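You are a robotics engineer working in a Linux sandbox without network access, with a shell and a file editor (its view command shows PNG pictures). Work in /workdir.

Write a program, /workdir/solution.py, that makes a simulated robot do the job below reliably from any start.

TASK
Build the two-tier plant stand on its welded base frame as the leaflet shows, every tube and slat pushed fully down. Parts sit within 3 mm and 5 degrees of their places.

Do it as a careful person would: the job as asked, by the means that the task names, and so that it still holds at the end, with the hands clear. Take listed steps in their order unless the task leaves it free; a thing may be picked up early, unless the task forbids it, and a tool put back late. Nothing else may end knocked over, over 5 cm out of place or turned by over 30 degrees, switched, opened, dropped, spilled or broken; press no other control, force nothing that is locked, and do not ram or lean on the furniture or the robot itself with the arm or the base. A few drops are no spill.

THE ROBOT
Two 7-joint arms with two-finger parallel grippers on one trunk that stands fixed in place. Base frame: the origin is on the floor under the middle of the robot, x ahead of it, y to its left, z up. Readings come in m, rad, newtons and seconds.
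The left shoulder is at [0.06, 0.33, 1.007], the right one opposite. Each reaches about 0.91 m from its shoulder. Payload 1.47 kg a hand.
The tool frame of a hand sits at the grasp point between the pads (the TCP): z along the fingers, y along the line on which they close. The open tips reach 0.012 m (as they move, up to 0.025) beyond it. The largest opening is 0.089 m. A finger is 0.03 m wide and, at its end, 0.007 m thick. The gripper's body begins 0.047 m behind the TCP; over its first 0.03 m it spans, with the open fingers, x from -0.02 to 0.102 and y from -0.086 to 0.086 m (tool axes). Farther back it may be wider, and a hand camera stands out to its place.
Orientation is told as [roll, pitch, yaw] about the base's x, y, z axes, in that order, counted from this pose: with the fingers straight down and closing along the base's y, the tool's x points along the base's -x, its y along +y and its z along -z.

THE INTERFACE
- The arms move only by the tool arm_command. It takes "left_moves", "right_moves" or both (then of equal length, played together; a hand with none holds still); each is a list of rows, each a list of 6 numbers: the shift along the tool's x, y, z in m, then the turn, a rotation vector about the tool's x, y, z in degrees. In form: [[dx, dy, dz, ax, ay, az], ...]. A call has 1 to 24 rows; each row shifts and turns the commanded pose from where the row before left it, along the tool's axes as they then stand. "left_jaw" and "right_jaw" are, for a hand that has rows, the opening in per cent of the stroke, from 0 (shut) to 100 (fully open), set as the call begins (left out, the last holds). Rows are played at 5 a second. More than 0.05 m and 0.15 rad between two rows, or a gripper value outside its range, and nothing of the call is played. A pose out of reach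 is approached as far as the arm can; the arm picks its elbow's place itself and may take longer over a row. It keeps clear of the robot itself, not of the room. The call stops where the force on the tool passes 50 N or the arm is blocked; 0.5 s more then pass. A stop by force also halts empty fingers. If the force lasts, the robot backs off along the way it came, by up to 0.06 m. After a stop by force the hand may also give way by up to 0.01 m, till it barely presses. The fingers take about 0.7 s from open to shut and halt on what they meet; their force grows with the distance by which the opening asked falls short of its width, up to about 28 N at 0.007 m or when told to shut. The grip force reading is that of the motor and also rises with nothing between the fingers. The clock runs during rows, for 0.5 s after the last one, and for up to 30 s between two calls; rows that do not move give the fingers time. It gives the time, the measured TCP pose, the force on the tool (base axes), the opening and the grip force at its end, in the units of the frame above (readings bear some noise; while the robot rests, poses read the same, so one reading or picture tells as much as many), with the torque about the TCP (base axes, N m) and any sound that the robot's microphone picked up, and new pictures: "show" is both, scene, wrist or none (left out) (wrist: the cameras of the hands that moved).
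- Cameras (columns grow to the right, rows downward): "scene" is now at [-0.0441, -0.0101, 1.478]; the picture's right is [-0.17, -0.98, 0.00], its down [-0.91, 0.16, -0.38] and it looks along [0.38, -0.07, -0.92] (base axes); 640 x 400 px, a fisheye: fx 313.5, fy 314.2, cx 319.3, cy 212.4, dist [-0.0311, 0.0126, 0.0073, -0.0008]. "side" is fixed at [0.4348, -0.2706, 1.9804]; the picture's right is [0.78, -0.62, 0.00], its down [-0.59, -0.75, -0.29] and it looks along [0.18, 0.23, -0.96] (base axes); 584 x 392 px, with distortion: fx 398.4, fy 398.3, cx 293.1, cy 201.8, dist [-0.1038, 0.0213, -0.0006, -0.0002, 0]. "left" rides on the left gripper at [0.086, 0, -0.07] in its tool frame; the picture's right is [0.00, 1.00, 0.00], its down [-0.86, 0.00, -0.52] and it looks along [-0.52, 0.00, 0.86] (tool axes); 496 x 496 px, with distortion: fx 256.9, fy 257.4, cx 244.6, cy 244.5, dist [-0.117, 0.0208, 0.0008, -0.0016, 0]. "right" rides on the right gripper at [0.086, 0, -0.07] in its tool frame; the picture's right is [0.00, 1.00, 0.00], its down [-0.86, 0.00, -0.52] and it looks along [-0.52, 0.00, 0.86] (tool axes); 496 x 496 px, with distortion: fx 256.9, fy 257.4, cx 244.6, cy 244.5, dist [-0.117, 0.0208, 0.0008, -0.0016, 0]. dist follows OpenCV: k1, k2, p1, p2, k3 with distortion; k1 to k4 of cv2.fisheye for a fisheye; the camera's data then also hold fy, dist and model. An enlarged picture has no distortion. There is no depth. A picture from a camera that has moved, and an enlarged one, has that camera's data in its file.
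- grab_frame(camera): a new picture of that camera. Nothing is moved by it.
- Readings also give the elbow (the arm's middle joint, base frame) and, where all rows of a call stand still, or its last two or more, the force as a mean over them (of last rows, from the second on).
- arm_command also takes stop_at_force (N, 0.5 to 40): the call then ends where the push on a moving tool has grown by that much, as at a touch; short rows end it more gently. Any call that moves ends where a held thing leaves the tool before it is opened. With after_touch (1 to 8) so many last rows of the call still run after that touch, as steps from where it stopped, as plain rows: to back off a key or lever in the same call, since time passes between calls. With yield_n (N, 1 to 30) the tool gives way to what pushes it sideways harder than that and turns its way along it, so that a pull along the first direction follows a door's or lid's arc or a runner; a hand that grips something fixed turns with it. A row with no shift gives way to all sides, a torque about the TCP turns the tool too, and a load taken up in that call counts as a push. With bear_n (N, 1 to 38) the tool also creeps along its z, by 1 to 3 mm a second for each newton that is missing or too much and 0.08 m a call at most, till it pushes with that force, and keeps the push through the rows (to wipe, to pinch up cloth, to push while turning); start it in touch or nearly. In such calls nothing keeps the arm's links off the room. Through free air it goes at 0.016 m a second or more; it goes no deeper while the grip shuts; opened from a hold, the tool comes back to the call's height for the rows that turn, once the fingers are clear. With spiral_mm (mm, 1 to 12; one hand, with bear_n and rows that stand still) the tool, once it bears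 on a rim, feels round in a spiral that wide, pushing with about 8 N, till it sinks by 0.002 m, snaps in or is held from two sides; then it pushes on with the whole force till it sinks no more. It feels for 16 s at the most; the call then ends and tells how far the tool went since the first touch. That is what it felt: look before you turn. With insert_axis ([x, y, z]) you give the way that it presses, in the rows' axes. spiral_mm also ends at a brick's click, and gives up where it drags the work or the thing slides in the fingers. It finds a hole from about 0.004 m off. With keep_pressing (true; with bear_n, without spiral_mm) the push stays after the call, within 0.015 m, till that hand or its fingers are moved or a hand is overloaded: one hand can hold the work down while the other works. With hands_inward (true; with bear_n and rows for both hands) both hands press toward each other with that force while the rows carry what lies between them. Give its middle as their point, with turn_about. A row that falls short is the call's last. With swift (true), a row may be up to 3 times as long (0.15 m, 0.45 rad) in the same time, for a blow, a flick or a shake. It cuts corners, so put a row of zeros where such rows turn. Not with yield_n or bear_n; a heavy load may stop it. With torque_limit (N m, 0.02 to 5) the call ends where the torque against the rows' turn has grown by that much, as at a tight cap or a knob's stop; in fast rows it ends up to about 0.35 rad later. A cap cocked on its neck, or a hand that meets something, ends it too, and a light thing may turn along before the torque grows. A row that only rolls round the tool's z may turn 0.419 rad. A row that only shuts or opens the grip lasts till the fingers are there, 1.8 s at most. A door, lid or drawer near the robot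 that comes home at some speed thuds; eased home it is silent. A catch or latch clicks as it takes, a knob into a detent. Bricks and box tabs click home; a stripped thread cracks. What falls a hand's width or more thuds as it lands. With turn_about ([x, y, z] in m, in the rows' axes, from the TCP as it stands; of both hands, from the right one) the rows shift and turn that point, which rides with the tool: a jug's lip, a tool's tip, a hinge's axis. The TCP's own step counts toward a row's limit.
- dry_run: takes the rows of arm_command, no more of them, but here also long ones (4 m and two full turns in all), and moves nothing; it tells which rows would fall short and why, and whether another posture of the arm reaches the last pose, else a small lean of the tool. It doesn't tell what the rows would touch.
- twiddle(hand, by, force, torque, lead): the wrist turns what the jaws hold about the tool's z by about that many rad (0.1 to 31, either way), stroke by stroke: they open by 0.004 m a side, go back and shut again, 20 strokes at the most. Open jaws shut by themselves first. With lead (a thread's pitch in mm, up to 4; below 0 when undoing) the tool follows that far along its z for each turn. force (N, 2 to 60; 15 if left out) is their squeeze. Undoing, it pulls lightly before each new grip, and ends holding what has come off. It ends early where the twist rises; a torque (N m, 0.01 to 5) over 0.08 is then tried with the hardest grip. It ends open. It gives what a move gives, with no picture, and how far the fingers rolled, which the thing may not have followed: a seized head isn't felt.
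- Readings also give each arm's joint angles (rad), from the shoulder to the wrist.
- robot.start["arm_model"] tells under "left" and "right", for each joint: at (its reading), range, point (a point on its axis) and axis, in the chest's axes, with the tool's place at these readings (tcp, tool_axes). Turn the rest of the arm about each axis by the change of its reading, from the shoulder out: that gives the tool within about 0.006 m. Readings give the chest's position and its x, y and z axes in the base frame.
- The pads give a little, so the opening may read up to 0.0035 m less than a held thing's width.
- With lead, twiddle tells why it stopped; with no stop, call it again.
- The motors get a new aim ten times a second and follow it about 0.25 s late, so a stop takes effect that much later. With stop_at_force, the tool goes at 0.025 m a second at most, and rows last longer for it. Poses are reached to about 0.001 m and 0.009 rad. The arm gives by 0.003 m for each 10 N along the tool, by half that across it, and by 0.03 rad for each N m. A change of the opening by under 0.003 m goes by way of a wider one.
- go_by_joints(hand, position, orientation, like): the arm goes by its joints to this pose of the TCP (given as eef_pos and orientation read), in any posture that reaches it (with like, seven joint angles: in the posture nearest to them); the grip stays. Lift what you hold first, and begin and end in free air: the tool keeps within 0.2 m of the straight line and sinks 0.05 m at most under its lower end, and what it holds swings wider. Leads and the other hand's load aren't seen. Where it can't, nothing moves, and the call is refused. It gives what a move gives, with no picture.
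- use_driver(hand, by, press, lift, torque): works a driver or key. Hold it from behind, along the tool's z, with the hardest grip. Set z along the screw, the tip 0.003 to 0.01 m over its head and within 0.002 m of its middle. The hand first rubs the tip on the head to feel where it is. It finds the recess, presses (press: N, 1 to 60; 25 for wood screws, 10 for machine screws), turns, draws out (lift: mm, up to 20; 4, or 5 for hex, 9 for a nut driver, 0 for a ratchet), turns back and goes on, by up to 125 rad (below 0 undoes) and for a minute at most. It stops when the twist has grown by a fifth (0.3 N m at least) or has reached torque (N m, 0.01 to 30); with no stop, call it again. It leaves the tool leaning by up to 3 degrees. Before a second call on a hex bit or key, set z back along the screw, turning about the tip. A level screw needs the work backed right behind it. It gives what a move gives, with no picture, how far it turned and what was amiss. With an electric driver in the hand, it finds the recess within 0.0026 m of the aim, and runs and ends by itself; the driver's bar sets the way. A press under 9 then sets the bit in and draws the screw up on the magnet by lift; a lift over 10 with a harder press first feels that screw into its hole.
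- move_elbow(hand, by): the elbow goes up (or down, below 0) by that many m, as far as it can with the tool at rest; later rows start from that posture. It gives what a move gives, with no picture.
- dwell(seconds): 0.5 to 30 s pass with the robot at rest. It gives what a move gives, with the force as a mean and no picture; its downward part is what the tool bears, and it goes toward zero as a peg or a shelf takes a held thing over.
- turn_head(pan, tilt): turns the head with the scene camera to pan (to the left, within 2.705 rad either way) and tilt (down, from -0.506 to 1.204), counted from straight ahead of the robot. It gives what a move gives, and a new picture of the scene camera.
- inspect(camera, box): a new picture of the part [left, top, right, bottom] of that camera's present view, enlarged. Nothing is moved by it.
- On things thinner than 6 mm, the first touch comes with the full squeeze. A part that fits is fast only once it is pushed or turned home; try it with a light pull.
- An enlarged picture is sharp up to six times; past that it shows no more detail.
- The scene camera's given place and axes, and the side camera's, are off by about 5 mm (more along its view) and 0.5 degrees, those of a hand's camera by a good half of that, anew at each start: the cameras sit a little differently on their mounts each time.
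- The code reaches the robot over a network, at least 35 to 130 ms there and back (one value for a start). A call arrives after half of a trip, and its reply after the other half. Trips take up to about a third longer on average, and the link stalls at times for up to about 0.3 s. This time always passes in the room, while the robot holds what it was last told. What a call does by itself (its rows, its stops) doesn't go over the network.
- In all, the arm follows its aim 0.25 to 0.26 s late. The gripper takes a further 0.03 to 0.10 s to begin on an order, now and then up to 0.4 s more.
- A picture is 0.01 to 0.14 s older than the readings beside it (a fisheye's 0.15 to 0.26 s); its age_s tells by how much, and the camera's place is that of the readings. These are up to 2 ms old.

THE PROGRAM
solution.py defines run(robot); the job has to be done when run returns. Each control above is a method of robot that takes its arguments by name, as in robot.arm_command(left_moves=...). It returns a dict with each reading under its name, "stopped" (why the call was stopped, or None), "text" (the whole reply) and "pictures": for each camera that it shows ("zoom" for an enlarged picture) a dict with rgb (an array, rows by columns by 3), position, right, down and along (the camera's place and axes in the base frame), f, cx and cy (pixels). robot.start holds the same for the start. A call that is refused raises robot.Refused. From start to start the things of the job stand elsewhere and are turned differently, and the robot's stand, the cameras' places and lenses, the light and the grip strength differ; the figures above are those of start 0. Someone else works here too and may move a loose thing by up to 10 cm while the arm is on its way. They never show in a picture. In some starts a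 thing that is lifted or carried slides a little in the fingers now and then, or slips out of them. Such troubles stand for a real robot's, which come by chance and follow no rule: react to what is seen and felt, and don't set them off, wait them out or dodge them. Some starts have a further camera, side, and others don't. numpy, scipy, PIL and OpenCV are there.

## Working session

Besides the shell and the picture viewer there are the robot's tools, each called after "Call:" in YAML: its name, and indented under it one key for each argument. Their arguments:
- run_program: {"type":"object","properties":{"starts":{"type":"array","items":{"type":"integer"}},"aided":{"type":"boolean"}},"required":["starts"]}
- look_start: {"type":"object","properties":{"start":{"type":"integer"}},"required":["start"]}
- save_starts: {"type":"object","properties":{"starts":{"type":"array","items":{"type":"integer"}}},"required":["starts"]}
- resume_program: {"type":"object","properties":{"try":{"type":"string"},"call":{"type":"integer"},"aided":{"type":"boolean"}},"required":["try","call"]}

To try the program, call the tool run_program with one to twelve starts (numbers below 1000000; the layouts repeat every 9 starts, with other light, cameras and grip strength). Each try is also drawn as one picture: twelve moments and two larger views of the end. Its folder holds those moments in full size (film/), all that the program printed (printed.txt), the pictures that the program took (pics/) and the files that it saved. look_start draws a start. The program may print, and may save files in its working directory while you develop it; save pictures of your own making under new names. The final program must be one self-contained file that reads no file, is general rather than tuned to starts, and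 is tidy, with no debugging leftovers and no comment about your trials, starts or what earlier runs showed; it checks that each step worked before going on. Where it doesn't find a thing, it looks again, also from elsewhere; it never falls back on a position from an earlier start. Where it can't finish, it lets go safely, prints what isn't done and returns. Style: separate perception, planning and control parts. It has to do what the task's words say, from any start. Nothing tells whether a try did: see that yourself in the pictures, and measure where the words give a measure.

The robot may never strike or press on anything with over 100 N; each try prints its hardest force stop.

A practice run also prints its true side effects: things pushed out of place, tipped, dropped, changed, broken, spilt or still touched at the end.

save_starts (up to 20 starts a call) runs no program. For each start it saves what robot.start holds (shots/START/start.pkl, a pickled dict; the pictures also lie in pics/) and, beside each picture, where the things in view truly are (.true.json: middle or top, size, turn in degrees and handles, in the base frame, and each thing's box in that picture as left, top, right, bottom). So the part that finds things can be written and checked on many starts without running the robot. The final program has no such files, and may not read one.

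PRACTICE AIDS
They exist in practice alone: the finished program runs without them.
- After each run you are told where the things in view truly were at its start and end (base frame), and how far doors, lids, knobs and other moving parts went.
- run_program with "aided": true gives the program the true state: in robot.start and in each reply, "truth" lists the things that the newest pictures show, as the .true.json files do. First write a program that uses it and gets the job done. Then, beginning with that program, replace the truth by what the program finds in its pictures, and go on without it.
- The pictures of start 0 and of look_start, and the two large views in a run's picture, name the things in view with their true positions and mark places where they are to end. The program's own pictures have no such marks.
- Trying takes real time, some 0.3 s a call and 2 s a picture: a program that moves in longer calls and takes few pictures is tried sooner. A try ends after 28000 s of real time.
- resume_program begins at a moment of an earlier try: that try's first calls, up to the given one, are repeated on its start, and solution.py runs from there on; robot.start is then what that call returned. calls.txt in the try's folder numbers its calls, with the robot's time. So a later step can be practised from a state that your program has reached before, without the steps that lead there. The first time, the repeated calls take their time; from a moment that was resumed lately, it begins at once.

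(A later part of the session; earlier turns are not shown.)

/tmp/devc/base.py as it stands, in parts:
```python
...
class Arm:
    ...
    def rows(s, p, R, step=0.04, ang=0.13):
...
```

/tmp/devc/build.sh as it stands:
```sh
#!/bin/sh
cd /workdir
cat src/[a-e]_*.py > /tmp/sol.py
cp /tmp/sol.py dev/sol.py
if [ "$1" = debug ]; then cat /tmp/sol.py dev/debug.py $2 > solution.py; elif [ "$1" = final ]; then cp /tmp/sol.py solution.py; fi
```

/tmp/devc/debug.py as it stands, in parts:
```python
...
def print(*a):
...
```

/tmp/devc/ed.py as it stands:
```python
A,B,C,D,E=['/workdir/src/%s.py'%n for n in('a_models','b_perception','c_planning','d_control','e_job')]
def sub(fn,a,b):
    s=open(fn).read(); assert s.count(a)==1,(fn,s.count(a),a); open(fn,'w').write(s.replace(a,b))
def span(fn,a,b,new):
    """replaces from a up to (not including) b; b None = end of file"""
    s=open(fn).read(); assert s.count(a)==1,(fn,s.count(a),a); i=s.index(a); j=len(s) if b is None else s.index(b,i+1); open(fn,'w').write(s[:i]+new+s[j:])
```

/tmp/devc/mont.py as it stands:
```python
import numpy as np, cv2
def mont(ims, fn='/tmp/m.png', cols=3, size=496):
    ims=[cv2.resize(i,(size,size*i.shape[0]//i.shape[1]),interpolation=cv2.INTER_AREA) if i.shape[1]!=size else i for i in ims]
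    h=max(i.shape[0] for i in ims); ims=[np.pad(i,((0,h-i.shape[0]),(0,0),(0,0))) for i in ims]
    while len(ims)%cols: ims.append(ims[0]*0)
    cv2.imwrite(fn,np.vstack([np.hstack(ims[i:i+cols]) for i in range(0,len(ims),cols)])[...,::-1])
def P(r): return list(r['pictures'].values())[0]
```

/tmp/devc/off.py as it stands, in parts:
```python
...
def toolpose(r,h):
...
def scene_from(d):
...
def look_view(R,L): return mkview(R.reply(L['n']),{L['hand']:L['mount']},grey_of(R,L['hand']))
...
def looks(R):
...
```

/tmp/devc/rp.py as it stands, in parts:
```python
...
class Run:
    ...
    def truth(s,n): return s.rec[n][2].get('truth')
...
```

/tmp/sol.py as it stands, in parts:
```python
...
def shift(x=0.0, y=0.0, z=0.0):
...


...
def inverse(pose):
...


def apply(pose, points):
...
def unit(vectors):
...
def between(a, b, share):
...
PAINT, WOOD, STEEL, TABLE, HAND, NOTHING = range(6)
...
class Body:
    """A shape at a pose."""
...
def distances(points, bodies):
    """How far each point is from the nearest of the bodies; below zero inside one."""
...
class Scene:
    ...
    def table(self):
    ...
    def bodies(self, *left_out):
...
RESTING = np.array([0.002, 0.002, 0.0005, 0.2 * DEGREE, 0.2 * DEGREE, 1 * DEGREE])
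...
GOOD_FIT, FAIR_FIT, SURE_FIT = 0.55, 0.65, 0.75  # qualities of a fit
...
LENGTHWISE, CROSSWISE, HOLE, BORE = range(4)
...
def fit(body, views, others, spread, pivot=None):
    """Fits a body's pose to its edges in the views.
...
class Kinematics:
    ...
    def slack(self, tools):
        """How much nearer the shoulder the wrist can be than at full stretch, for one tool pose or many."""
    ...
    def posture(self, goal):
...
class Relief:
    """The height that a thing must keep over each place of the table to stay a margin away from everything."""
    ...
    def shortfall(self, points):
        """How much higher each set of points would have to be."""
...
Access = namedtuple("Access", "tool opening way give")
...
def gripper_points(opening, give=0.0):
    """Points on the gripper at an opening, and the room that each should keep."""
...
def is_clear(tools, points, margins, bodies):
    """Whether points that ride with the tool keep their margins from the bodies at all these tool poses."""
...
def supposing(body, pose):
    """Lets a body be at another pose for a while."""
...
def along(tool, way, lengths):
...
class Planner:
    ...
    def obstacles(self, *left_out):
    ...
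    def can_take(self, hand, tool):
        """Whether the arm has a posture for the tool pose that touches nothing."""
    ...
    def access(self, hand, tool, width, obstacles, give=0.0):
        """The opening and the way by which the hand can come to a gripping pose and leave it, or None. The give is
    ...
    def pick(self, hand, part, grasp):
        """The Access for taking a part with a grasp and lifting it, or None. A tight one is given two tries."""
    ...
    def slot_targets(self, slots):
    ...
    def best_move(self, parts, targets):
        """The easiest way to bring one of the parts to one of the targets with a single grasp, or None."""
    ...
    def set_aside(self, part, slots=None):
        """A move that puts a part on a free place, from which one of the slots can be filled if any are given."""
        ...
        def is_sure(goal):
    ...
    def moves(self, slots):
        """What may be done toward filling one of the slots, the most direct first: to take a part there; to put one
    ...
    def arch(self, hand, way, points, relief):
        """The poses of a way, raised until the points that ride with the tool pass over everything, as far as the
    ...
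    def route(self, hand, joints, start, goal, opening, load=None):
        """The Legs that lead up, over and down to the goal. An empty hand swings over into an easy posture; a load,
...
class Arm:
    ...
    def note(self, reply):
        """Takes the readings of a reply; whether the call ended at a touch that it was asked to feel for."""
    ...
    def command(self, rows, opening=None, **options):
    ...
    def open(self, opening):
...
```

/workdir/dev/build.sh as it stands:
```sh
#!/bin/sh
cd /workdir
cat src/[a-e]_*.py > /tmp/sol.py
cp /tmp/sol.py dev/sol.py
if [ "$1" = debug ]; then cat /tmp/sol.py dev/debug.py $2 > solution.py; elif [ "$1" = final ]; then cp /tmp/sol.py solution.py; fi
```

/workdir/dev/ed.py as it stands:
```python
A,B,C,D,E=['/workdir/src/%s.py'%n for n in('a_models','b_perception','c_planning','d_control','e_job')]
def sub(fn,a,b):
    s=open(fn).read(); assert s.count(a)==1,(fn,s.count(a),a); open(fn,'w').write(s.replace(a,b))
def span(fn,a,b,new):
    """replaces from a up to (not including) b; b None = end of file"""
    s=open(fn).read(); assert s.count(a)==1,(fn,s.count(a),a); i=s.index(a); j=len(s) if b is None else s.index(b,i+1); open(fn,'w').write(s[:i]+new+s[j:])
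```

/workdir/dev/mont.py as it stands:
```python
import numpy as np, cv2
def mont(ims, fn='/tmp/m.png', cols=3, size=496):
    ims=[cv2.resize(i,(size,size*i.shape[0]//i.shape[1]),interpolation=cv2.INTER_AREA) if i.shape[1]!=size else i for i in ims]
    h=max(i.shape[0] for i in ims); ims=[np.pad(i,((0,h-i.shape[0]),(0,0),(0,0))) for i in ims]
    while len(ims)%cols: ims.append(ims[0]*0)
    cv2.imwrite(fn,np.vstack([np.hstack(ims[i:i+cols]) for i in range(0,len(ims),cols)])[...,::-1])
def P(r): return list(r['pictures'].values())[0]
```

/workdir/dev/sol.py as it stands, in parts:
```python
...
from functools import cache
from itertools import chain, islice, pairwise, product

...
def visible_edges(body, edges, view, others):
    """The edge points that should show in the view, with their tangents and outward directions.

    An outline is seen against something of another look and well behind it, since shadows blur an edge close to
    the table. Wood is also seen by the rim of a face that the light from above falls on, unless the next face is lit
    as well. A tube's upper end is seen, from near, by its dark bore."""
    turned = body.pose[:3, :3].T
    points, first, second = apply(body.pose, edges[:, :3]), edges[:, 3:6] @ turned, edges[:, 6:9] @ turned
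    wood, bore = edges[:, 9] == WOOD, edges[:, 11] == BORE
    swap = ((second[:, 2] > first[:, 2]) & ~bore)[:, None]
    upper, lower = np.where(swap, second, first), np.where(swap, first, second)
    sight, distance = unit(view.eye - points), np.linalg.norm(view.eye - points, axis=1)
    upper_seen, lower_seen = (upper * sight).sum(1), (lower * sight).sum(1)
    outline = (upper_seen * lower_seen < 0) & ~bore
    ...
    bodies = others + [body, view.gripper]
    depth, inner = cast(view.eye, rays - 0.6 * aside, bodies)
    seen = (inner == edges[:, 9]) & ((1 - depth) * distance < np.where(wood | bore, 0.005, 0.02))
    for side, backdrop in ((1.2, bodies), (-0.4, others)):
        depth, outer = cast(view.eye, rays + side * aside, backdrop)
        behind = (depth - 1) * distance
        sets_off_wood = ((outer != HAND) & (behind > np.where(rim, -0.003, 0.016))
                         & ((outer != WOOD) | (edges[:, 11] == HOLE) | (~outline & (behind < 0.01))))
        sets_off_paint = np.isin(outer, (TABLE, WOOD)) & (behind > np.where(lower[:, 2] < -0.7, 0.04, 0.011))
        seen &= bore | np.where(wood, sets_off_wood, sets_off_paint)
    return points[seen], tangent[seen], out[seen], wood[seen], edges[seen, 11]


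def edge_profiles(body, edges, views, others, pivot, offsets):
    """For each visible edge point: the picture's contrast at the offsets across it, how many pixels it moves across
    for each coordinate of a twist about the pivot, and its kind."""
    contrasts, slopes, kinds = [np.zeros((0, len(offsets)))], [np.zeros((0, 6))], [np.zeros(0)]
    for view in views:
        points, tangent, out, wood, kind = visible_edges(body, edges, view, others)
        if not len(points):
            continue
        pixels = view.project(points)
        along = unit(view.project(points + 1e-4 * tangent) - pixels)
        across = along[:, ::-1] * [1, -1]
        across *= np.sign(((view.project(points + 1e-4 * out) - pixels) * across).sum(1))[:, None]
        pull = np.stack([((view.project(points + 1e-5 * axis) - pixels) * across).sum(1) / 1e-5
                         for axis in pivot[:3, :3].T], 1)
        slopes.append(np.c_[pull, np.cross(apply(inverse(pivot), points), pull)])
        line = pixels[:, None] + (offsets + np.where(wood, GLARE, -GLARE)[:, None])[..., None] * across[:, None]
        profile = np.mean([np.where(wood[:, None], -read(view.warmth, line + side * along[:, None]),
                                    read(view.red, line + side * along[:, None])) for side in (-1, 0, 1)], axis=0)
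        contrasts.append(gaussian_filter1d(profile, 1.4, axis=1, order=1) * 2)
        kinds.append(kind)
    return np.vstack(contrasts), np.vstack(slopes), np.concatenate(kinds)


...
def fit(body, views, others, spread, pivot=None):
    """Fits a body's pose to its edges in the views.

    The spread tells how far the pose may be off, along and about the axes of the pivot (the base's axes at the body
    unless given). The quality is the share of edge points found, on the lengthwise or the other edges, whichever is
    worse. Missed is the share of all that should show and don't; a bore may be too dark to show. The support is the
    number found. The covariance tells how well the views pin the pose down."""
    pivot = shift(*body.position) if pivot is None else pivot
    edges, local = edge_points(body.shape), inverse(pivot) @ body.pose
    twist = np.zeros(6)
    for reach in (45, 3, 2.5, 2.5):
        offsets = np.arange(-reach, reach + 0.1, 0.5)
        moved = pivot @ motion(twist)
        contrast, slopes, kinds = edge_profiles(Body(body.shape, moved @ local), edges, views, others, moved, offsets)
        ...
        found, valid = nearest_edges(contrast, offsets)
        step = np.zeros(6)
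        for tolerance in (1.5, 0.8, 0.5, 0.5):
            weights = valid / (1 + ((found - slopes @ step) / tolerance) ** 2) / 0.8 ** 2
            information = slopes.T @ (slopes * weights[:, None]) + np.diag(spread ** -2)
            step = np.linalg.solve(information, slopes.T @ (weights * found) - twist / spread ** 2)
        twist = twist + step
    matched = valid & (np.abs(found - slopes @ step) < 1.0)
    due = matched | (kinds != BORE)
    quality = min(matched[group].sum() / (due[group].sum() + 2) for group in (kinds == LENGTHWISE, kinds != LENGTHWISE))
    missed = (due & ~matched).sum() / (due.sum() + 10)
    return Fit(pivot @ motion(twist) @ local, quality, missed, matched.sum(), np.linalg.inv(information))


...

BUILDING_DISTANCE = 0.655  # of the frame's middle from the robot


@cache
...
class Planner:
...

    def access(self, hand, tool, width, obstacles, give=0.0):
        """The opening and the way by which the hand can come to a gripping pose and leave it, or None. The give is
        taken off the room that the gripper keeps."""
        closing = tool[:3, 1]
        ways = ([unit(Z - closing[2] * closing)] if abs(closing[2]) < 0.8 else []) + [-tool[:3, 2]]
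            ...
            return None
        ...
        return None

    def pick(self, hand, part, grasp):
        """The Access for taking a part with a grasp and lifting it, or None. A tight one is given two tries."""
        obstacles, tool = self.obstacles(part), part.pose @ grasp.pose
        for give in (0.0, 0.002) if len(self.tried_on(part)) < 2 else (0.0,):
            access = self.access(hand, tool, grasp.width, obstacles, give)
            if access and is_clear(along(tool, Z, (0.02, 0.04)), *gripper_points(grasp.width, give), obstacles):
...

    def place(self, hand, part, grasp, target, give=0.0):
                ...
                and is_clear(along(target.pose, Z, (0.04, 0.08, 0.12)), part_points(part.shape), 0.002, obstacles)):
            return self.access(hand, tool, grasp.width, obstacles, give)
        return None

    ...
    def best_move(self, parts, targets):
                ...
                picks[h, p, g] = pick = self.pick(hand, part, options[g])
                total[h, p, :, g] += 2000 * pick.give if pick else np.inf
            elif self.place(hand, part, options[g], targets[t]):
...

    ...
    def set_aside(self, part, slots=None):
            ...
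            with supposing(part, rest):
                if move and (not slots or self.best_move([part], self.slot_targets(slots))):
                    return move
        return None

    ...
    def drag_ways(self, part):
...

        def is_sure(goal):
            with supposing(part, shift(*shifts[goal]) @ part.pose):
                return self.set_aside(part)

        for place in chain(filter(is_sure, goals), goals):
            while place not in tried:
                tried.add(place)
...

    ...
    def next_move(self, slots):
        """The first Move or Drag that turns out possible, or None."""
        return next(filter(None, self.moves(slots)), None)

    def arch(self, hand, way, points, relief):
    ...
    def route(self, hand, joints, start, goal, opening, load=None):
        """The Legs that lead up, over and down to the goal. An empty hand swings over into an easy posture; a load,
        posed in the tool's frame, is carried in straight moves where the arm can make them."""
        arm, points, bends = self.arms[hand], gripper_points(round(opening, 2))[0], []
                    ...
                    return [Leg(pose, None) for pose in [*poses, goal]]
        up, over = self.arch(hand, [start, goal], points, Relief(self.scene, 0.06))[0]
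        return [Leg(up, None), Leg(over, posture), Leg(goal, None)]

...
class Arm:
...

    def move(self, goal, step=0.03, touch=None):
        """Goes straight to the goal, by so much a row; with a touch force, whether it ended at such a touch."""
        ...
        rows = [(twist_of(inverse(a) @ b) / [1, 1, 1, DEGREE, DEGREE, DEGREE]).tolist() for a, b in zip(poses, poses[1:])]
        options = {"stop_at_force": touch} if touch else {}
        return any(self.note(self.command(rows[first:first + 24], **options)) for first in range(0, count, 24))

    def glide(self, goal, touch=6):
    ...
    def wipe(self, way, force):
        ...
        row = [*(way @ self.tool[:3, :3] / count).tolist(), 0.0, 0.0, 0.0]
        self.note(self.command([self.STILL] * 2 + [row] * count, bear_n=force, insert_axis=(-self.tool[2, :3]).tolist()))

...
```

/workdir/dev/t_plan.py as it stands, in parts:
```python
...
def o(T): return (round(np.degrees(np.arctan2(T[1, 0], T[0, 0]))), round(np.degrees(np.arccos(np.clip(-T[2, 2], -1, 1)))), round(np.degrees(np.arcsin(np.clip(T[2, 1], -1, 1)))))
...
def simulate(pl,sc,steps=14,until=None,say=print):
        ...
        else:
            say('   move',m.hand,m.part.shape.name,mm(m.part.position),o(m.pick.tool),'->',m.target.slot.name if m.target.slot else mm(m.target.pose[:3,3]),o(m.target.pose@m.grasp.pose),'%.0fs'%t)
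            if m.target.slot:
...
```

View /tmp/a.png

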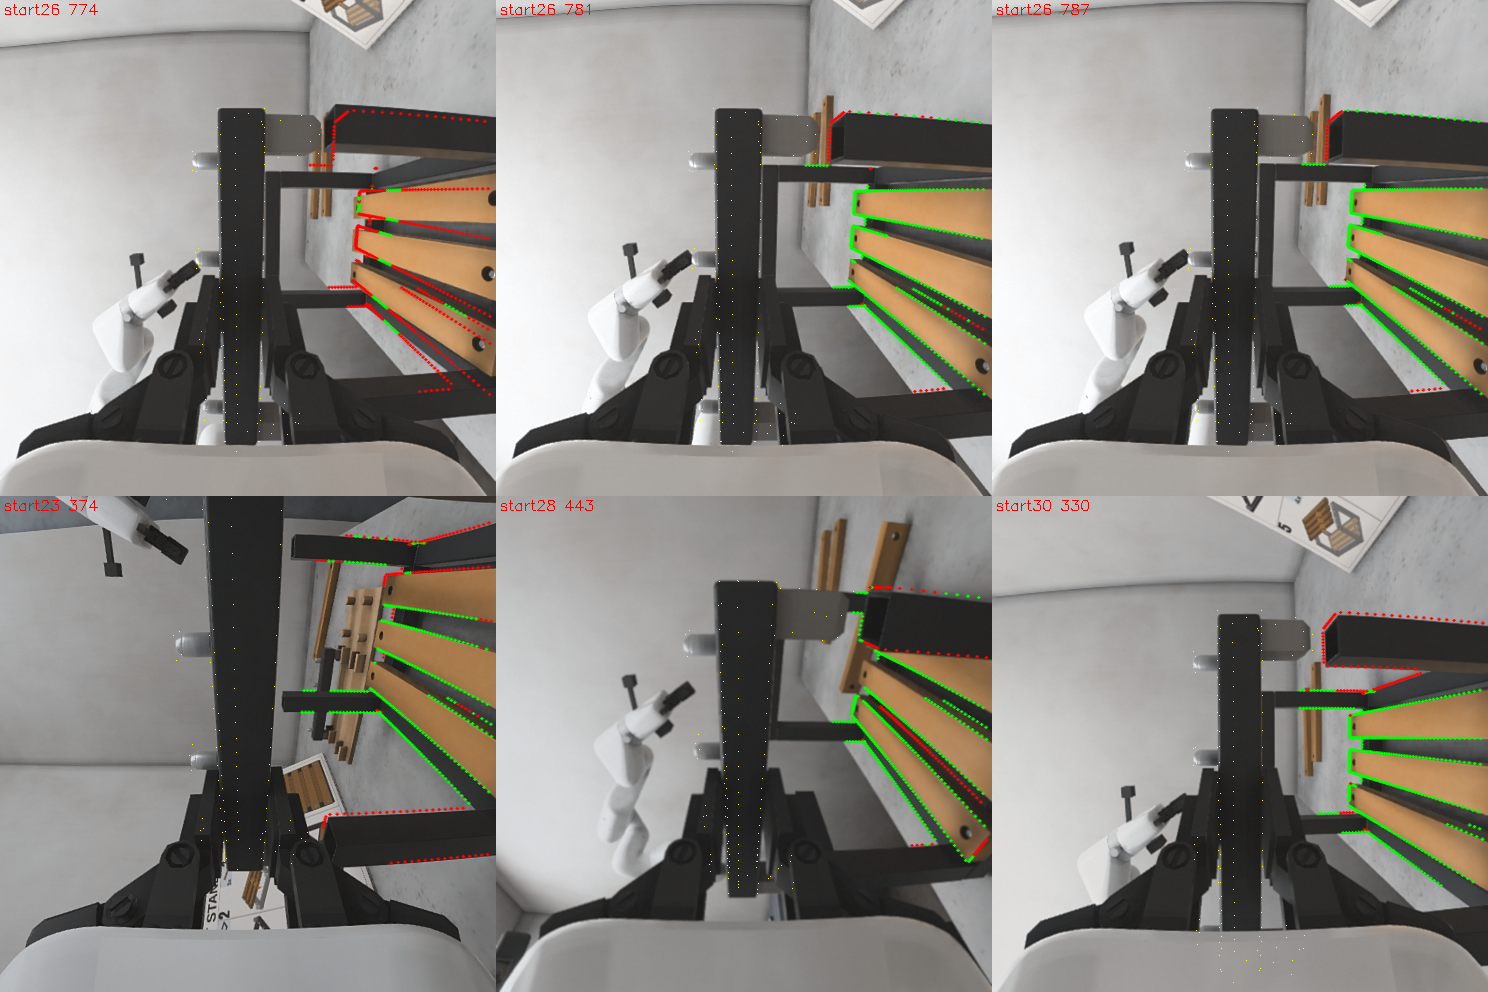

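```bash
cd /workdir && grep -h "route" runs/01[123]_*/log.txt | wc -l; grep -B3 "route.*True" runs/01[123]_*/log.txt | grep -E "MOVE|route.*True" | cut -c1-200; grep -E "slipped" -B4 runs/01[0123]_*/log.txt | grep -E "MOVE|slipped" | cut -c6-150
```

```text
314
runs/012_start18/log.txt- 317  568.0 MOVE ('right', 'top rail', array([ 739.5, -267.9,  772.4]), (-3, 10, 0), 0.036, '->', 'top rail 2', (-170, 90, 90), np.float64(0.5)) 0.4s
runs/012_start18/log.txt: 327  595.8   route [([738, -268, 1014], False), ([659, -111, 1014], True), ([659, -111, 944], False)] 0.7s
runs/012_start18/log.txt- 356  649.3 MOVE ('right', 'top rail', array([ 726. , -255.2,  772.2]), (-13, 10, 0), 0.036, '->', 'top rail 2', (-170, 90, 90), np.float64(0.5)) 0.3s
runs/012_start18/log.txt: 366  679.4   route [([723, -255, 1017], False), ([661, -111, 1017], True), ([661, -111, 945], False)] 0.7s
runs/012_start18/log.txt- 395  732.2 MOVE ('right', 'top rail', array([ 712.1, -237.8,  767.8]), (-27, 4, -1), 0.036, '->', 'top rail 2', (-170, 90, 90), np.float64(0.5)) 0.3s
runs/012_start18/log.txt: 406  771.1   route [([712, -238, 1017], False), ([660, -111, 1017], True), ([660, -111, 944], False)] 0.6s
runs/012_start18/log.txt- 434  821.7 MOVE ('right', 'top rail', array([ 704.7, -226.2,  768.2]), (-34, 6, 4), 0.036, '->', 'top rail 2', (-170, 90, 90), np.float64(0.5)) 0.3s
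runs/012_start18/log.txt: 444  861.6   route [([702, -224, 1014], False), ([660, -111, 1014], True), ([660, -111, 944], False)] 0.9s
runs/012_start18/log.txt- 471  911.4 MOVE ('right', 'top rail', array([ 697.6, -218.3,  768.3]), (141, 7, -1), 0.036, '->', 'top rail 2', (0, 90, -90), np.float64(0.75)) 0.2s
runs/012_start18/log.txt: 482  950.3   route [([700, -220, 999], False), ([657, -108, 999], True), ([657, -108, 945], False)] 0.7s
runs/012_start18/log.txt- 509 1001.1 MOVE ('right', 'top rail', array([ 695.1, -212.5,  768.6]), (-40, 8, 7), 0.036, '->', 'top rail 2', (-170, 90, 90), np.float64(0.5)) 0.3s
runs/012_start18/log.txt: 520 1036.3   route [([694, -212, 1013], False), ([660, -111, 1013], True), ([660, -111, 945], False)] 0.6s
runs/012_start18/log.txt- 547 1088.1 MOVE ('right', 'top rail', array([ 688.3, -207.8,  769. ]), (134, 10, -8), 0.036, '->', 'top rail 2', (0, 90, -90), np.float64(1.05)) 0.3s
runs/012_start18/log.txt: 558 1125.8   route [([692, -209, 949], False), ([657, -118, 949], True), ([657, -118, 945], False)] 0.6s
runs/012_start18/log.txt- 585 1173.2 MOVE ('right', 'top rail', array([ 684.9, -203.3,  769.7]), (132, 10, -8), 0.036, '->', 'top rail 2', (0, 90, -90), np.float64(1.05)) 0.3s
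runs/012_start18/log.txt: 596 1209.5   route [([689, -205, 963], False), ([659, -118, 963], True), ([659, -118, 945], False)] 0.6s
runs/012_start19/log.txt- 502  904.1 MOVE ('right', 'top rail', array([ 692.7, -142.6,  750.5]), (-176, 10, 0), 0.036, '->', 'top rail 2', (-11, 90, -90), np.float64(2.3)) 0.4s
runs/012_start19/log.txt: 513  934.0   route [([648, -146, 1008], False), ([701, -104, 1008], True), ([701, -104, 947], False)] 0.6s
runs/013_start26/log.txt- 760 1625.7 MOVE ('right', 'top rail', array([ 825.2, -167.6,  750.1]), (-21, 20, 0), 0.036, '->', 'top rail 2', (-20, 90, -90), np.float64(2.75)) 0.3s
runs/013_start26/log.txt: 770 1656.5   route [([821, -166, 902], False), ([652, -104, 946], True), ([652, -104, 946], False)] 3.7s
runs/013_start29/log.txt- 247  473.1 MOVE ('right', 'upright', array([ 649.6, -244. ,  757.9]), (-175, 15, 1), 0.025, '->', 'upright 4', (90, 75, 0), np.float64(1.42)) 0.9s
runs/013_start29/log.txt: 258  490.6   route [([612, -247, 968], False), ([609, -179, 968], True), ([609, -179, 915], False)] 5.4s
010_start6/log.txt- 420  814.1 MOVE ('right', 'slat', array([ 757.5, -434. ,  747.5]), (-8, 30, 0), 0.046, '->', 'top slat 3', (90, 30, 0), np.fl
010_start6/log.txt: 434  836.7 PRINT setback: the part slipped out of the right hand
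011_start10/log.txt- 259  461.0 MOVE ('left', 'slat', array([764. , 387.2, 747.7]), (1, 38, 0), 0.046, '->', 'top slat 1', (-90, 38, 0), np.float
011_start10/log.txt: 272  484.4 PRINT setback: the part slipped out of the left hand
011_start10/log.txt- 291  516.9 MOVE ('left', 'slat', array([749.1, 242.2, 747.2]), (-35, 38, 0), 0.046, '->', 'top slat 1', (-90, 38, 0), np.flo
011_start10/log.txt: 301  543.5 PRINT setback: the part slipped out of the left hand
011_start13/log.txt- 268  439.5 MOVE ('right', 'slat', array([ 643.7, -430.9,  747.6]), (-3, 30, 0), 0.046, '->', 'top slat 2', (90, 30, 0), np.f
011_start13/log.txt: 278  456.3 PRINT setback: the part slipped out of the right hand
012_start16/log.txt-  42   91.1 MOVE ('left', 'slat', array([736. , 152.2, 747.6]), (-1, 30, 0), 0.046, '->', 'lower slat 1', (-90, 30, 0), np.fl
012_start16/log.txt:  55  111.0 PRINT setback: the part slipped out of the left hand
012_start17/log.txt-  62  126.7 MOVE ('left', 'slat', array([775.8, 255.2, 747. ]), (4, 30, 0), 0.046, '->', 'lower slat 2', (-90, 30, 0), np.flo
012_start17/log.txt:  72  142.0 PRINT setback: the part slipped out of the left hand
012_start17/log.txt-  91  173.1 MOVE ('left', 'slat', array([775.2, 253.4, 747. ]), (4, 30, 0), 0.046, '->', 'lower slat 2', (-90, 30, 0), np.flo
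012_start17/log.txt: 105  205.3 PRINT setback: the part slipped out of the left hand
012_start18/log.txt- 624 1258.6 MOVE ('right', 'slat', array([ 728.5, -337.4,  747.4]), (-3, 55, 0), 0.046, '->', array([680. , 240. , 747.7]), (
012_start18/log.txt: 635 1298.0 PRINT setback: the part slipped out of the right hand
012_start19/log.txt-  85  169.7 MOVE ('left', 'slat', array([764.4, 244.2, 746.8]), (1, 30, 0), 0.046, '->', 'lower slat 2', (-90, 30, 0), np.flo
012_start19/log.txt:  98  190.1 PRINT setback: the part slipped out of the left hand
013_start28/log.txt-  61  122.3 MOVE ('left', 'slat', array([715.8, 157.3, 747. ]), (-9, 30, 0), 0.035, '->', 'lower slat 1', (-90, 30, 0), np.fl
013_start28/log.txt:  74  153.5 PRINT setback: the part slipped out of the left hand
```

```bash
cd /workdir && export OMP_NUM_THREADS=1 OPENBLAS_NUM_THREADS=1 && python - <<'E'
import sys; sys.path.insert(0,'dev')
from ed import *
span(C,'    def access(self','    def pick(self','''    def access(self, hand, part, grasp, obstacles, give):
        """The opening and the way by which the hand can come to a grasp of the part and leave it, or None. The give
        is taken off the room that the gripper keeps from the obstacles."""
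        tool = part.pose @ grasp.pose
        closing = tool[:3, 1]
        ways = ([unit(Z - closing[2] * closing)] if abs(closing[2]) < 0.8 else []) + [-tool[:3, 2]]
        if not is_clear([tool], *gripper_points(round(grasp.width + 0.005, 4), give), obstacles):
            return None
        for way, extra in product(ways, (0.016, 0.01, 0.005)):
            opening = round(grasp.width + extra, 4)
            points, margins = gripper_points(opening, give)
            path = along(tool, way, np.linspace(0, self.WAY_LENGTH, 6))
            if (is_clear(path, points, margins, obstacles) and self.arms[hand].slack(path[-1]) > 0.005
                    and is_clear(along(tool, way, (0.005, 0.01, 0.015, 0.025)), points, 0.0018 - give / 2, [part])):
                return Access(tool, opening, way, give) if self.can_take(hand, tool) else None
        return None

''')
sub(C,'access = self.access(hand, tool, grasp.width, obstacles, give)','access = self.access(hand, part, grasp, obstacles, give)')
sub(C,'return self.access(hand, tool, grasp.width, obstacles, give)','return self.access(hand, Body(part.shape, target.pose), grasp, obstacles, give)')
sub(C,'''                return self.set_aside(part)

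        for place in''','''                move = self.set_aside(part)
            return move and not move.pick.give

        for place in''')
sub(C,'''                if move and (not slots or self.best_move([part], self.slot_targets(slots))):
''','''                if move and (not slots or self.is_workable(self.best_move([part], self.slot_targets(slots)))):
''')
sub(C,'''        return next(filter(None, self.moves(slots)), None)
''','''        return next(filter(self.is_workable, self.moves(slots)), None)

    def is_workable(self, move):
        """Whether there is a move and, if it tips a part over, a way to carry that."""
        if not isinstance(move, Move):
            return move is not None
        start, goal = (shift(z=0.04) @ tool for tool in (move.pick.tool, move.target.pose @ move.grasp.pose))
        if start[2, :3] @ goal[2, :3] > 0.7:
            return True
        joints, load = self.arms[move.hand].posture(move.pick.tool), Body(move.part.shape, inverse(move.grasp.pose))
        return bool(self.route(move.hand, joints, start, goal, move.grasp.width, load))
''')
sub(C,'''        posed in the tool's frame, is carried in straight moves where the arm can make them."""''',
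'''        posed in the tool's frame, is carried in straight moves, or else swung where there is height enough."""''')
sub(C,'''        up, over = self.arch(hand, [start, goal], points, Relief(self.scene, 0.06))[0]
''','''        relief = Relief(self.scene, 0.06)
        up, over = self.arch(hand, [start, goal], points, relief)[0]
        if load and any(relief.shortfall(apply(between(up, over, share), points)) > 0.01 for share in np.linspace(0, 1, 9)):
            return []
''')
sub(D,'''        options = {"stop_at_force": touch} if touch else {}
        return any(self.note(self.command(rows[first:first + 24], **options)) for first in range(0, count, 24))
''','''        return self.play(rows, **({"stop_at_force": touch} if touch else {}))
''')
sub(D,'''    def move(self, goal,''','''    def play(self, rows, **options):
        """Plays any number of rows; whether they ended at a touch."""
        return any(self.note(self.command(rows[first:first + 24], **options)) for first in range(0, len(rows), 24))

    def move(self, goal,''')
sub(D,'''self.note(self.command([self.STILL] * 2 + [row] * count, bear_n=force, insert_axis=(-self.tool[2, :3]).tolist()))''','''self.play([self.STILL] * 2 + [row] * count, bear_n=force, insert_axis=(-self.tool[2, :3]).tolist())''')
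sub(B,'''    the table. Wood is also seen by the rim of a face that the light from above falls on, unless the next face is lit
    as well. A tube's upper end is seen, from near, by its dark bore."""''','''    the table. Wood is also seen by the rim of a face that the light from above falls on, unless the next face is lit
    as well. Two kinds are uncertain: a tube's dark bore, seen from near, and paint against the far wall."""''')
sub(B,'''        sets_off_paint = np.isin(outer, (TABLE, WOOD)) & (behind > np.where(lower[:, 2] < -0.7, 0.04, 0.011))
        seen &= bore | np.where(wood, sets_off_wood, sets_off_paint)
    return points[seen], tangent[seen], out[seen], wood[seen], edges[seen, 11]
''','''        sets_off_paint = np.isin(outer, (TABLE, WOOD)) & (behind > np.where(lower[:, 2] < -0.7, 0.04, 0.011))
        on_wall = ~wood & np.isinf(depth) & (sight[:, 2] < 0.3)
        seen &= bore | on_wall | np.where(wood, sets_off_wood, sets_off_paint)
    return points[seen], tangent[seen], out[seen], wood[seen], np.c_[edges[:, 11] == LENGTHWISE, bore | on_wall][seen]
''')
sub(B,'''    for each coordinate of a twist about the pivot, and its kind."""
    contrasts, slopes, kinds = [np.zeros((0, len(offsets)))], [np.zeros((0, 6))], [np.zeros(0)]''','''    for each coordinate of a twist about the pivot, and whether it is lengthwise and whether uncertain."""
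    contrasts, slopes, kinds = [np.zeros((0, len(offsets)))], [np.zeros((0, 6))], [np.zeros((0, 2), bool)]''')
sub(B,'''    due = matched | (kinds != BORE)
    quality = min(matched[group].sum() / (due[group].sum() + 2) for group in (kinds == LENGTHWISE, kinds != LENGTHWISE))
''','''    lengthwise, uncertain = kinds.T
    due = matched | ~uncertain
    quality = min(matched[group].sum() / (due[group].sum() + 2) for group in (lengthwise, ~lengthwise))
''')
sub(B,"Missed is the share of all that should show and don't; a bore may be too dark to show. The support","Missed is the share of all that should show and don't; uncertain ones needn't. The support")
sub(B,'''    """The edge points that should show in the view, with their tangents and outward directions.
''','''    """The edge points that should show in the view, with their tangents, outward directions and kinds.
''')
E
grep -n "for leg in" -A12 src/e_job.py | head -20; dev/build.sh; cat dev/t_inhand.py; cat dev/t_route.py
```

```text
36:        for leg in self.planner.route(arm.hand, arm.joints, arm.tool, goal, arm.opening, load):
37-            distance, angle = gap(arm.tool, leg.goal)
38-            if leg.posture is not None and arm.swing(*leg):
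39-                continue
40-            if leg.posture is not None and load:
41-                raise Setback(f"the {arm.hand} arm has no way to carry the {load.shape.name} there")
42-            if distance > 0.003 or angle > 0.02:
43-                arm.move(leg.goal)
44-        distance, angle = gap(arm.tool, goal)
45-        if distance > 0.02 or angle > 0.1:
46-            raise Setback(f"the {arm.hand} hand fell short of its goal")
47-
48-    def unfold(self):
"""In-hand fits of the present code on recorded looks, against the true slide since the grip"""
import sys; sys.path.insert(0,'/workdir/dev')
from rp import Run, glob, os; from off import *
for d in sorted(sum((glob.glob('/workdir/runs/'+a) for a in sys.argv[1:]),[])):
    R=Run(os.path.basename(d)); qs={}
    for L in looks(R):
        if L['kind']!='look' or not L['load'] or L['where'] not in('pick_up','seat','inspect'): continue
        sc=scene_from(L['scene']); v=look_view(R,L); sh=shape_named(L['load'][0])
        t=min([t for t in R.truth(L['n']) or [] if 'centre' in t] or [dict(centre=(v.tool@L['load'][1])[:3,3])],key=lambda t:np.linalg.norm(t['centre']-(v.tool@L['load'][1])[:3,3])); loc=apply(inverse(v.tool),np.array(t['centre']))
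        if L['where']=='pick_up': pose=L['load'][1]; loc0=loc
        b=Body(sh,v.tool@pose); f=fit_in_hand(b,v,sc); w=tw(f.pose,b.pose,v.tool); true=(loc-loc0)*1000; good=f.missed<CONFIRMED and f.support>12
        qs.setdefault(sh.name+' '+L['where'],[]).append(f.missed)
        if np.abs(w[[0,2]]-true[[0,2]]).max()>2.2 or abs(w[4])>1.2 or np.abs(true).max()>2.5 or f.missed>0.3 or (not good and L['where']!='pick_up'): print(os.path.basename(d),L['n'],L['where'],sh.name,w,'true',true.round(1),'q%.2f m%.2f n%d'%(f.quality,f.missed,f.support))
        if good: pose=inverse(v.tool)@f.pose; loc0=loc
    print(' ',{k:'%.2f'%max(q) for k,q in qs.items()})
"""Re-plans recorded loaded carries. usage: t_route.py RUN[:from] ..."""
import sys,re,ast; sys.path.insert(0,'/workdir/dev')
from t_plan import *
for a in sys.argv[1:]:
    name,*n0=a.split(':'); R=Run(name); Ls=[L for L in looks(R) if L['kind']=='look' and L['where']=='pick_up' and L['load']]
    for l in open(R.dir+'/log.txt'):
        if ' MOVE ' in l: mv=l
        if '  route ' not in l or int(l.split()[0])<int(n0[0] if n0 else 0): continue
        n=int(l.split()[0]); L=[L for L in Ls if L['n']<=n][-1]; sc=scene_from(L['scene']); pl=Planner(R.rec[0][2],sc); h=L['hand']; r=R.rec[n][2]
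        old=ast.literal_eval(l[l.index('['):l.rindex(']')+1]); load=Body(shape_named(L['load'][0]),L['load'][1])
        m=re.search(r"'->', '([^']*)', \(([^)]*)\)",mv)
        if not m: continue
        slot=[s for s in SLOTS if s.name==m.group(1)][0]; want=np.array(ast.literal_eval(m.group(2)))
        goal=min((t.pose@inverse(load.pose) for t in pl.slot_targets([slot])),key=lambda T:np.abs((np.array(o(T))-want+180)%360-180)[[1,2]].sum()+0.1*np.abs((o(T)[0]-want[0]+180)%360-180)+1000*np.linalg.norm(T[:2,3]-np.array(old[-1][0][:2])/1000))
        goal[:3,3]=np.array(old[-1][0])/1000; t=time.process_time()
        legs=pl.route(h,np.array(r[h+'_joint angles']),toolpose(r,h),goal,r[h+'_grip_width'],load)
        print(name,n,load.shape.name,'old',[p for p,_ in old[:-1]],'J' if any(j for _,j in old) else '','\n      new',[mm(g.goal[:3,3]) for g in legs[:-1]],'J' if any(g.posture is not None for g in legs) else '','%.1fs'%(time.process_time()-t))
```

```bash
cd /workdir && export OMP_NUM_THREADS=1 OPENBLAS_NUM_THREADS=1 && (timeout 560 python dev/t_inhand.py '013_*' 012_start15 012_start17 > /tmp/ih.txt 2>&1 &); cat > /tmp/mk.py <<'E'
import sys; sys.path.insert(0,'/workdir/dev')
from rp import *; from off import *
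for a in sys.argv[1:]:
    R=Run(a)
    for L in looks(R):
        if L['kind']=='stock': pickle.dump(L['scene'],open('/tmp/scenes0/%s_%d.pkl'%(a,L['n']),'wb'))
E
python /tmp/mk.py 013_start2{3,5,6,7,8,9} 013_start30; ls /tmp/scenes0 | grep 013 | tr '\n' ' '; timeout 500 python dev/t_plan.py 013_start26_282 013_start26_463 013_start26_675 013_start26_760 013_start29_247; cat /tmp/ih.txt
```

```text
013_start23_118.pkl 013_start23_156.pkl 013_start23_275.pkl 013_start23_30.pkl 013_start23_330.pkl 013_start23_355.pkl 013_start23_507.pkl 013_start25_165.pkl 013_start25_264.pkl 013_start25_289.pkl 013_start25_30.pkl 013_start25_315.pkl 013_start25_357.pkl 013_start25_384.pkl 013_start25_402.pkl 013_start25_428.pkl 013_start25_446.pkl 013_start25_472.pkl 013_start26_160.pkl 013_start26_282.pkl 013_start26_30.pkl 013_start26_308.pkl 013_start26_333.pkl 013_start26_359.pkl 013_start26_385.pkl 013_start26_411.pkl 013_start26_437.pkl 013_start26_463.pkl 013_start26_491.pkl 013_start26_519.pkl 013_start26_545.pkl 013_start26_571.pkl 013_start26_597.pkl 013_start26_623.pkl 013_start26_649.pkl 013_start26_675.pkl 013_start26_705.pkl 013_start26_734.pkl 013_start26_760.pkl 013_start27_120.pkl 013_start27_248.pkl 013_start27_30.pkl 013_start27_328.pkl 013_start27_435.pkl 013_start28_146.pkl 013_start28_246.pkl 013_start28_273.pkl 013_start28_30.pkl 013_start28_402.pkl 013_start28_428.pkl 013_start28_560.pkl 013_start28_61.pkl 013_start28_88.pkl 013_start29_223.pkl 013_start29_30.pkl 013_start29_326.pkl 013_start29_453.pkl 013_start29_99.pkl 013_start30_213.pkl 013_start30_30.pkl 013_start30_311.pkl 013_start30_441.pkl 013_start30_71.pkl 013_start26_282 8
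   drag right top rail [698, -108, 752] (60, 60, 0) [90, -10, 0] 8s
   drag right top rail [788, -118, 752] (60, 45, 0) [20, -20, 0] 6s
   drag right top rail [808, -138, 752] (30, 30, 0) [0, -10, 0] 8s
   drag right top rail [808, -148, 752] (60, 60, 0) [-20, 50, 0] 11s
   drag right top rail [788, -98, 752] (60, 60, 0) [30, -50, 0] 6s
   drag right top rail [818, -148, 752] (60, 45, 0) [-30, 40, 0] 9s
   drag right top rail [788, -108, 752] (60, 45, 0) [20, -20, 0] 5s
   drag right top rail [808, -128, 752] (60, 45, 0) [-50, 0, 0] 5s
   drag right top rail [758, -128, 752] (60, 45, 0) [20, 30, 0] 10s
   drag right top rail [778, -98, 752] (60, 45, 0) [20, -20, 0] 6s
   drag right top rail [798, -118, 752] (60, 45, 0) [20, -20, 0] 8s
   drag right top rail [818, -138, 752] (60, 45, 0) [0, 30, 0] 15s
   drag right top rail [818, -108, 752] (60, 45, 0) [0, -20, 0] 6s
   drag right top rail [818, -128, 752] (60, 45, 0) [-50, 0, 0] 6s
013_start26_463 8
   move right top rail [755, -120, 750] (-4, 20, 0) -> top rail 2 (-20, 90, -90) 4s
013_start26_675 8
   move right top rail [763, -149, 750] (164, 15, 0) -> [620, -440, 750] (-135, 15, 0) 10s
   move right top rail [620, -440, 750] (45, 0, 0) -> top rail 2 (0, 90, -90) 5s
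013_start26_760 8
   move right top rail [825, -168, 750] (-21, 20, 0) -> [620, -440, 750] (45, 20, 0) 12s
   move right top rail [620, -440, 750] (45, 0, 0) -> top rail 2 (0, 90, -90) 5s
  {'slat pick_up': '0.00', 'slat seat': '0.01', 'upright pick_up': '0.23', 'upright seat': '0.00', 'top rail pick_up': '0.03', 'top rail seat': '0.00'}
012_start17 414 pick_up top rail [-1.4  0.1  5.5 -0.3  1.3  0.4] true [0. 0. 0.] q0.42 m0.16 n41
  {'slat pick_up': '0.05', 'slat seat': '0.03', 'upright pick_up': '0.08', 'upright seat': '0.01', 'top rail pick_up': '0.16', 'top rail seat': '0.00'}
  {'slat pick_up': '0.02', 'slat seat': '0.02', 'upright pick_up': '0.07', 'upright seat': '0.00', 'top rail pick_up': '0.02', 'top rail seat': '0.00'}
  {'slat pick_up': '0.00', 'slat seat': '0.00', 'upright pick_up': '0.13', 'upright seat': '0.00'}
013_start25 57 seat slat [-0.5  0.3 -0.8 -0.1  0.1  0.1] true [-0.8  0.6  2.5] q0.91 m0.02 n55
013_start25 98 seat slat [-2.1  0.5  0.7 -0.1 -0.7  0. ] true [-2.6  0.2  3.5] q0.94 m0.01 n79
013_start25 201 seat upright [-5.   0.2  8.8  0.6  0.2  0.3] true [-5.2  0.1  8.7] q0.93 m0.00 n65
013_start25 217 pick_up upright [ 0.5  0.5 -0.2  0.1  1.4 -0. ] true [0. 0. 0.] q0.75 m0.05 n45
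  {'slat pick_up': '0.00', 'slat seat': '0.02', 'upright pick_up': '0.20', 'upright seat': '0.01', 'top rail pick_up': '0.00', 'top rail seat': '0.00'}
  {'slat pick_up': '0.00', 'slat seat': '0.01', 'upright pick_up': '0.20', 'upright seat': '0.00', 'top rail pick_up': '0.08', 'top rail seat': '0.00'}
  {'slat pick_up': '0.04', 'slat seat': '0.07', 'upright pick_up': '0.14', 'upright seat': '0.00', 'top rail pick_up': '0.00', 'top rail seat': '0.00'}
013_start28 180 seat slat [-1.3  0.6  0.9 -0.1 -0.5  0. ] true [-1.6 -0.1  2.8] q0.94 m0.00 n83
013_start28 219 pick_up upright [-0.9  0.4  0.4 -0.1  1.7 -0. ] true [0. 0. 0.] q0.63 m0.15 n36
013_start28 437 pick_up top rail [-0.   0.7  3.1 -0.1  0.4  0.2] true [0. 0. 0.] q0.77 m0.11 n37
  {'slat pick_up': '0.00', 'slat seat': '0.02', 'upright pick_up': '0.15', 'upright seat': '0.01', 'top rail pick_up': '0.11', 'top rail seat': '0.00'}
  {'slat pick_up': '0.00', 'slat seat': '0.05', 'upright pick_up': '0.23', 'upright seat': '0.00', 'top rail pick_up': '0.00', 'top rail seat': '0.00'}
013_start30 186 pick_up upright [ 0.9  0.5  0.3 -0.3  1.4 -0.2] true [0. 0. 0.] q0.74 m0.08 n39
  {'slat pick_up': '0.00', 'slat seat': '0.00', 'upright pick_up': '0.08', 'upright seat': '0.01', 'top rail pick_up': '0.00', 'top rail seat': '0.00'}Traceback (most recent call last):
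  File "/workdir/dev/t_plan.py", line 27, in <module>
    name=a.rsplit('_',1)[0]; R=Run(name); sc=scene_from(pickle.load(open('/tmp/scenes0/%s.pkl'%a,'rb')))
                                                                    ~~~~^^^^^^^^^^^^^^^^^^^^^^^^^^^^^^
FileNotFoundError: [Errno 2] No such file or directory: '/tmp/scenes0/013_start29_247.pkl'
```

```bash
cd /workdir && export OMP_NUM_THREADS=1 OPENBLAS_NUM_THREADS=1 && python - <<'E'
import sys; sys.path.insert(0,'dev')
from ed import *
span(C,'        def is_sure(goal):','            while place not in tried:','''        @cache
        def tightness(goal):
            with supposing(part, shift(*shifts[goal]) @ part.pose):
                move = self.set_aside(part)
            return move.pick.give if move else np.inf

        for place in (goal for limit in (0, TIGHT, np.inf) for goal in goals if tightness(goal) <= limit):
''')
sub(C,'for give in (0.0, 0.002) if','for give in (0.0, TIGHT) if')
sub(C,'BUILDING_DISTANCE = 0.655  # of the frame\'s middle from the robot\n','BUILDING_DISTANCE = 0.655  # of the frame\'s middle from the robot\nTIGHT = 0.002  # taken off the room that the gripper keeps, where there is no other way\n')
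sub(C,'total[h, p, :, g] += 2000 * pick.give if pick else np.inf','total[h, p, :, g] += 4 * pick.give / TIGHT if pick else np.inf')
sub(A,'from itertools import chain, islice, pairwise, product','from itertools import islice, pairwise, product')
sub('dev/t_plan.py',"o(m.pick.tool),'->'","o(m.pick.tool),m.pick.way.round(2),m.pick.give,m.pick.opening,'->'")
E
grep -n "chain" src/*.py; dev/build.sh; (timeout 550 python dev/t_plan.py 013_start25_264 > /tmp/p1.txt &);  timeout 550 python dev/t_plan.py 013_start26_282 013_start26_463 013_start26_675 013_start29_223 013_start23_330 013_start28_402; cat /tmp/p1.txt
```

```text
013_start26_282 8
   drag right top rail [698, -108, 752] (60, 60, 0) [90, -10, 0] 13s
   drag right top rail [788, -118, 752] (60, 45, 0) [20, -20, 0] 9s
   drag right top rail [808, -138, 752] (30, 30, 0) [0, -10, 0] 9s
   drag right top rail [808, -148, 752] (60, 60, 0) [-20, 50, 0] 15s
   drag right top rail [788, -98, 752] (60, 60, 0) [30, -50, 0] 9s
   drag right top rail [818, -148, 752] (60, 45, 0) [-30, 40, 0] 19s
   drag right top rail [788, -108, 752] (60, 45, 0) [20, -20, 0] 10s
   drag right top rail [808, -128, 752] (60, 45, 0) [-50, 0, 0] 10s
   drag right top rail [758, -128, 752] (60, 45, 0) [20, 30, 0] 15s
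   drag right top rail [778, -98, 752] (60, 45, 0) [20, -20, 0] 9s
   drag right top rail [798, -118, 752] (60, 45, 0) [20, -20, 0] 8s
   drag right top rail [818, -138, 752] (30, 60, 0) [-80, 30, 0] 19s
   drag right top rail [738, -108, 752] (30, 60, 0) [60, -20, 0] 11s
   drag right top rail [798, -128, 752] (60, 45, 0) [-30, 0, 0] 10s
013_start26_463 8
   move right top rail [755, -120, 750] (-4, 20, 0) [-0. -0.  1.] 0.002 0.03 -> top rail 2 (-20, 90, -90) 6s
013_start26_675 8
   move right top rail [763, -149, 750] (164, 15, 0) [0. 0. 1.] 0.002 0.03 -> [620, -440, 750] (-135, 15, 0) 13s
   move right top rail [620, -440, 750] (45, 0, 0) [-0.  0.  1.] 0.0 0.036 -> top rail 2 (0, 90, -90) 5s
013_start29_223 5
   move right upright [617, -273, 808] (1, 30, 0) [ 0. -0.  1.] 0.0 0.036 -> upright 3 (90, 30, 0) 0s
013_start23_330 7
   drag left top rail [688, 78, 789] (0, 30, 0) [0, -20, 0] 19s
   drag left top rail [688, 58, 789] (0, 15, 0) [0, -20, 0] 23s
   move right top rail [688, 38, 789] (-17, 30, 5) [0.03 0.07 1.  ] 0.0 0.036 -> top rail 2 (-30, 90, -90) 7s
013_start28_402 8
   drag right top rail [708, -114, 750] (60, 45, 0) [-60, -10, 0] 17s
   move right top rail [648, -124, 750] (0, 0, 0) [-0. -0.  1.] 0.0 0.03 -> top rail 2 (0, 90, -90) 6s
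```

```bash
cd /workdir && export OMP_NUM_THREADS=1 OPENBLAS_NUM_THREADS=1 && cat > /tmp/met.py <<'E'
import sys,glob,os; sys.path.insert(0,'/workdir/dev')
from rp import *; from off import *
for d in sorted(glob.glob('/workdir/runs/01[123]_*')):
    ns=[int(l.split()[0]) for l in open(d+'/log.txt') if 'fingers met' in l or 'hand shut to' in l]
    if not ns: continue
    R=Run(os.path.basename(d)); Ls=looks(R)
    for n in ns:
        L=[L for L in Ls if L['kind']=='look' and L['n']<=n][-1]; sc=scene_from(L['scene']); h=L['hand']; r=R.rec[n][2]; T=toolpose(r,h)
        part=min(sc.loose,key=lambda b:np.linalg.norm(b.position-T[:3,3])); pts=apply(T,gripper_points(round(r[h+'_grip_width'],3))[0])
        v=look_view(R,L); f=fit(part,[v],sc.bodies(part),RESTING); old=part.pose
        if f.quality>GOOD_FIT: part.pose=f.pose
        def tr(m):
            ts=[t for t in R.truth(m) or [] if 'centre' in t and t['name'].split()[-1] in part.shape.name]
            return ts and min(ts,key=lambda t:np.linalg.norm(t['centre']-part.position))
        nx=[M['n'] for M in Ls if M['kind']=='look' and M['n']>n][:8]
        after=[t['centre'] for t in map(tr,nx) if t]; after=min(after,key=lambda c:np.linalg.norm(c-part.position)) if after else None
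        print(os.path.basename(d),n,part.shape.name,(part.position*1000).round(),'q%.2f m%.2f'%f[1:3],'true',tr(L['n'])['centre'],'after',after,'tipz %.0f'%(pts[:,2].min()*1000),'open %.0f'%(r[h+'_grip_width']*1000),{b.shape.name:round(distances(pts,[b]).min()*1000,1) for b in sc.bodies() if distances(pts,[b]).min()<0.004})
E
python /tmp/met.py
```

```text
011_start10 69 slat [764. 245. 747.] q0.94 m0.00 true [0.764, 0.244, 0.747] after [0.745, 0.32, 0.747] tipz 742 open 0 {'table': np.float64(1.3), 'slat': np.float64(-7.2)}
011_start12 50 slat [685. 165. 747.] q0.94 m0.00 true [0.684, 0.165, 0.747] after [0.744, 0.198, 0.747] tipz 754 open 35 {'slat': np.float64(2.3)}
012_start15 340 slat [ 764. -345.  747.] q0.94 m0.00 true [0.764, -0.345, 0.747] after [0.758, -0.434, 0.747] tipz 741 open 0 {'table': np.float64(0.5), 'slat': np.float64(-6.5)}
012_start16 78 slat [756. 149. 748.] q0.95 m0.00 true [0.757, 0.149, 0.747] after [0.757, 0.149, 0.748] tipz 747 open 35 {'slat': np.float64(1.8), 'stand': np.float64(1.6)}
012_start17 154 slat [ 834. -337.  747.] q0.94 m0.00 true [0.834, -0.336, 0.747] after [0.74, -0.313, 0.747] tipz 753 open 46 {}
012_start20 400 slat [ 795. -345.  747.] q0.94 m0.00 true [0.795, -0.345, 0.747] after [0.745, -0.381, 0.747] tipz 741 open 0 {'table': np.float64(0.5), 'slat': np.float64(-7.2)}
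012_start21 52 slat [685. 165. 747.] q0.94 m0.00 true [0.684, 0.165, 0.747] after [0.616, 0.178, 0.747] tipz 754 open 40 {}
013_start24 72 slat [730. 257. 747.] q0.94 m0.00 true [0.73, 0.256, 0.747] after [0.737, 0.312, 0.747] tipz 754 open 46 {}
013_start26 470 top rail [ 754. -120.  750.] q0.90 m0.05 true [0.754, -0.127, 0.75] after [0.754, -0.127, 0.75] tipz 767 open 30 {'stand': np.float64(2.7)}
013_start26 498 top rail [ 754. -120.  750.] q0.86 m0.08 true [0.754, -0.127, 0.75] after [0.754, -0.127, 0.75] tipz 767 open 30 {'stand': np.float64(2.9)}
013_start26 684 top rail [ 763. -149.  750.] q0.83 m0.08 true [0.761, -0.155, 0.75] after [0.761, -0.155, 0.75] tipz 751 open 30 {'parts holder': np.float64(0.5)}
013_start26 713 top rail [ 763. -149.  749.] q0.83 m0.08 true [0.761, -0.155, 0.75] after [0.761, -0.155, 0.75] tipz 750 open 36 {'parts holder': np.float64(-0.3)}
```

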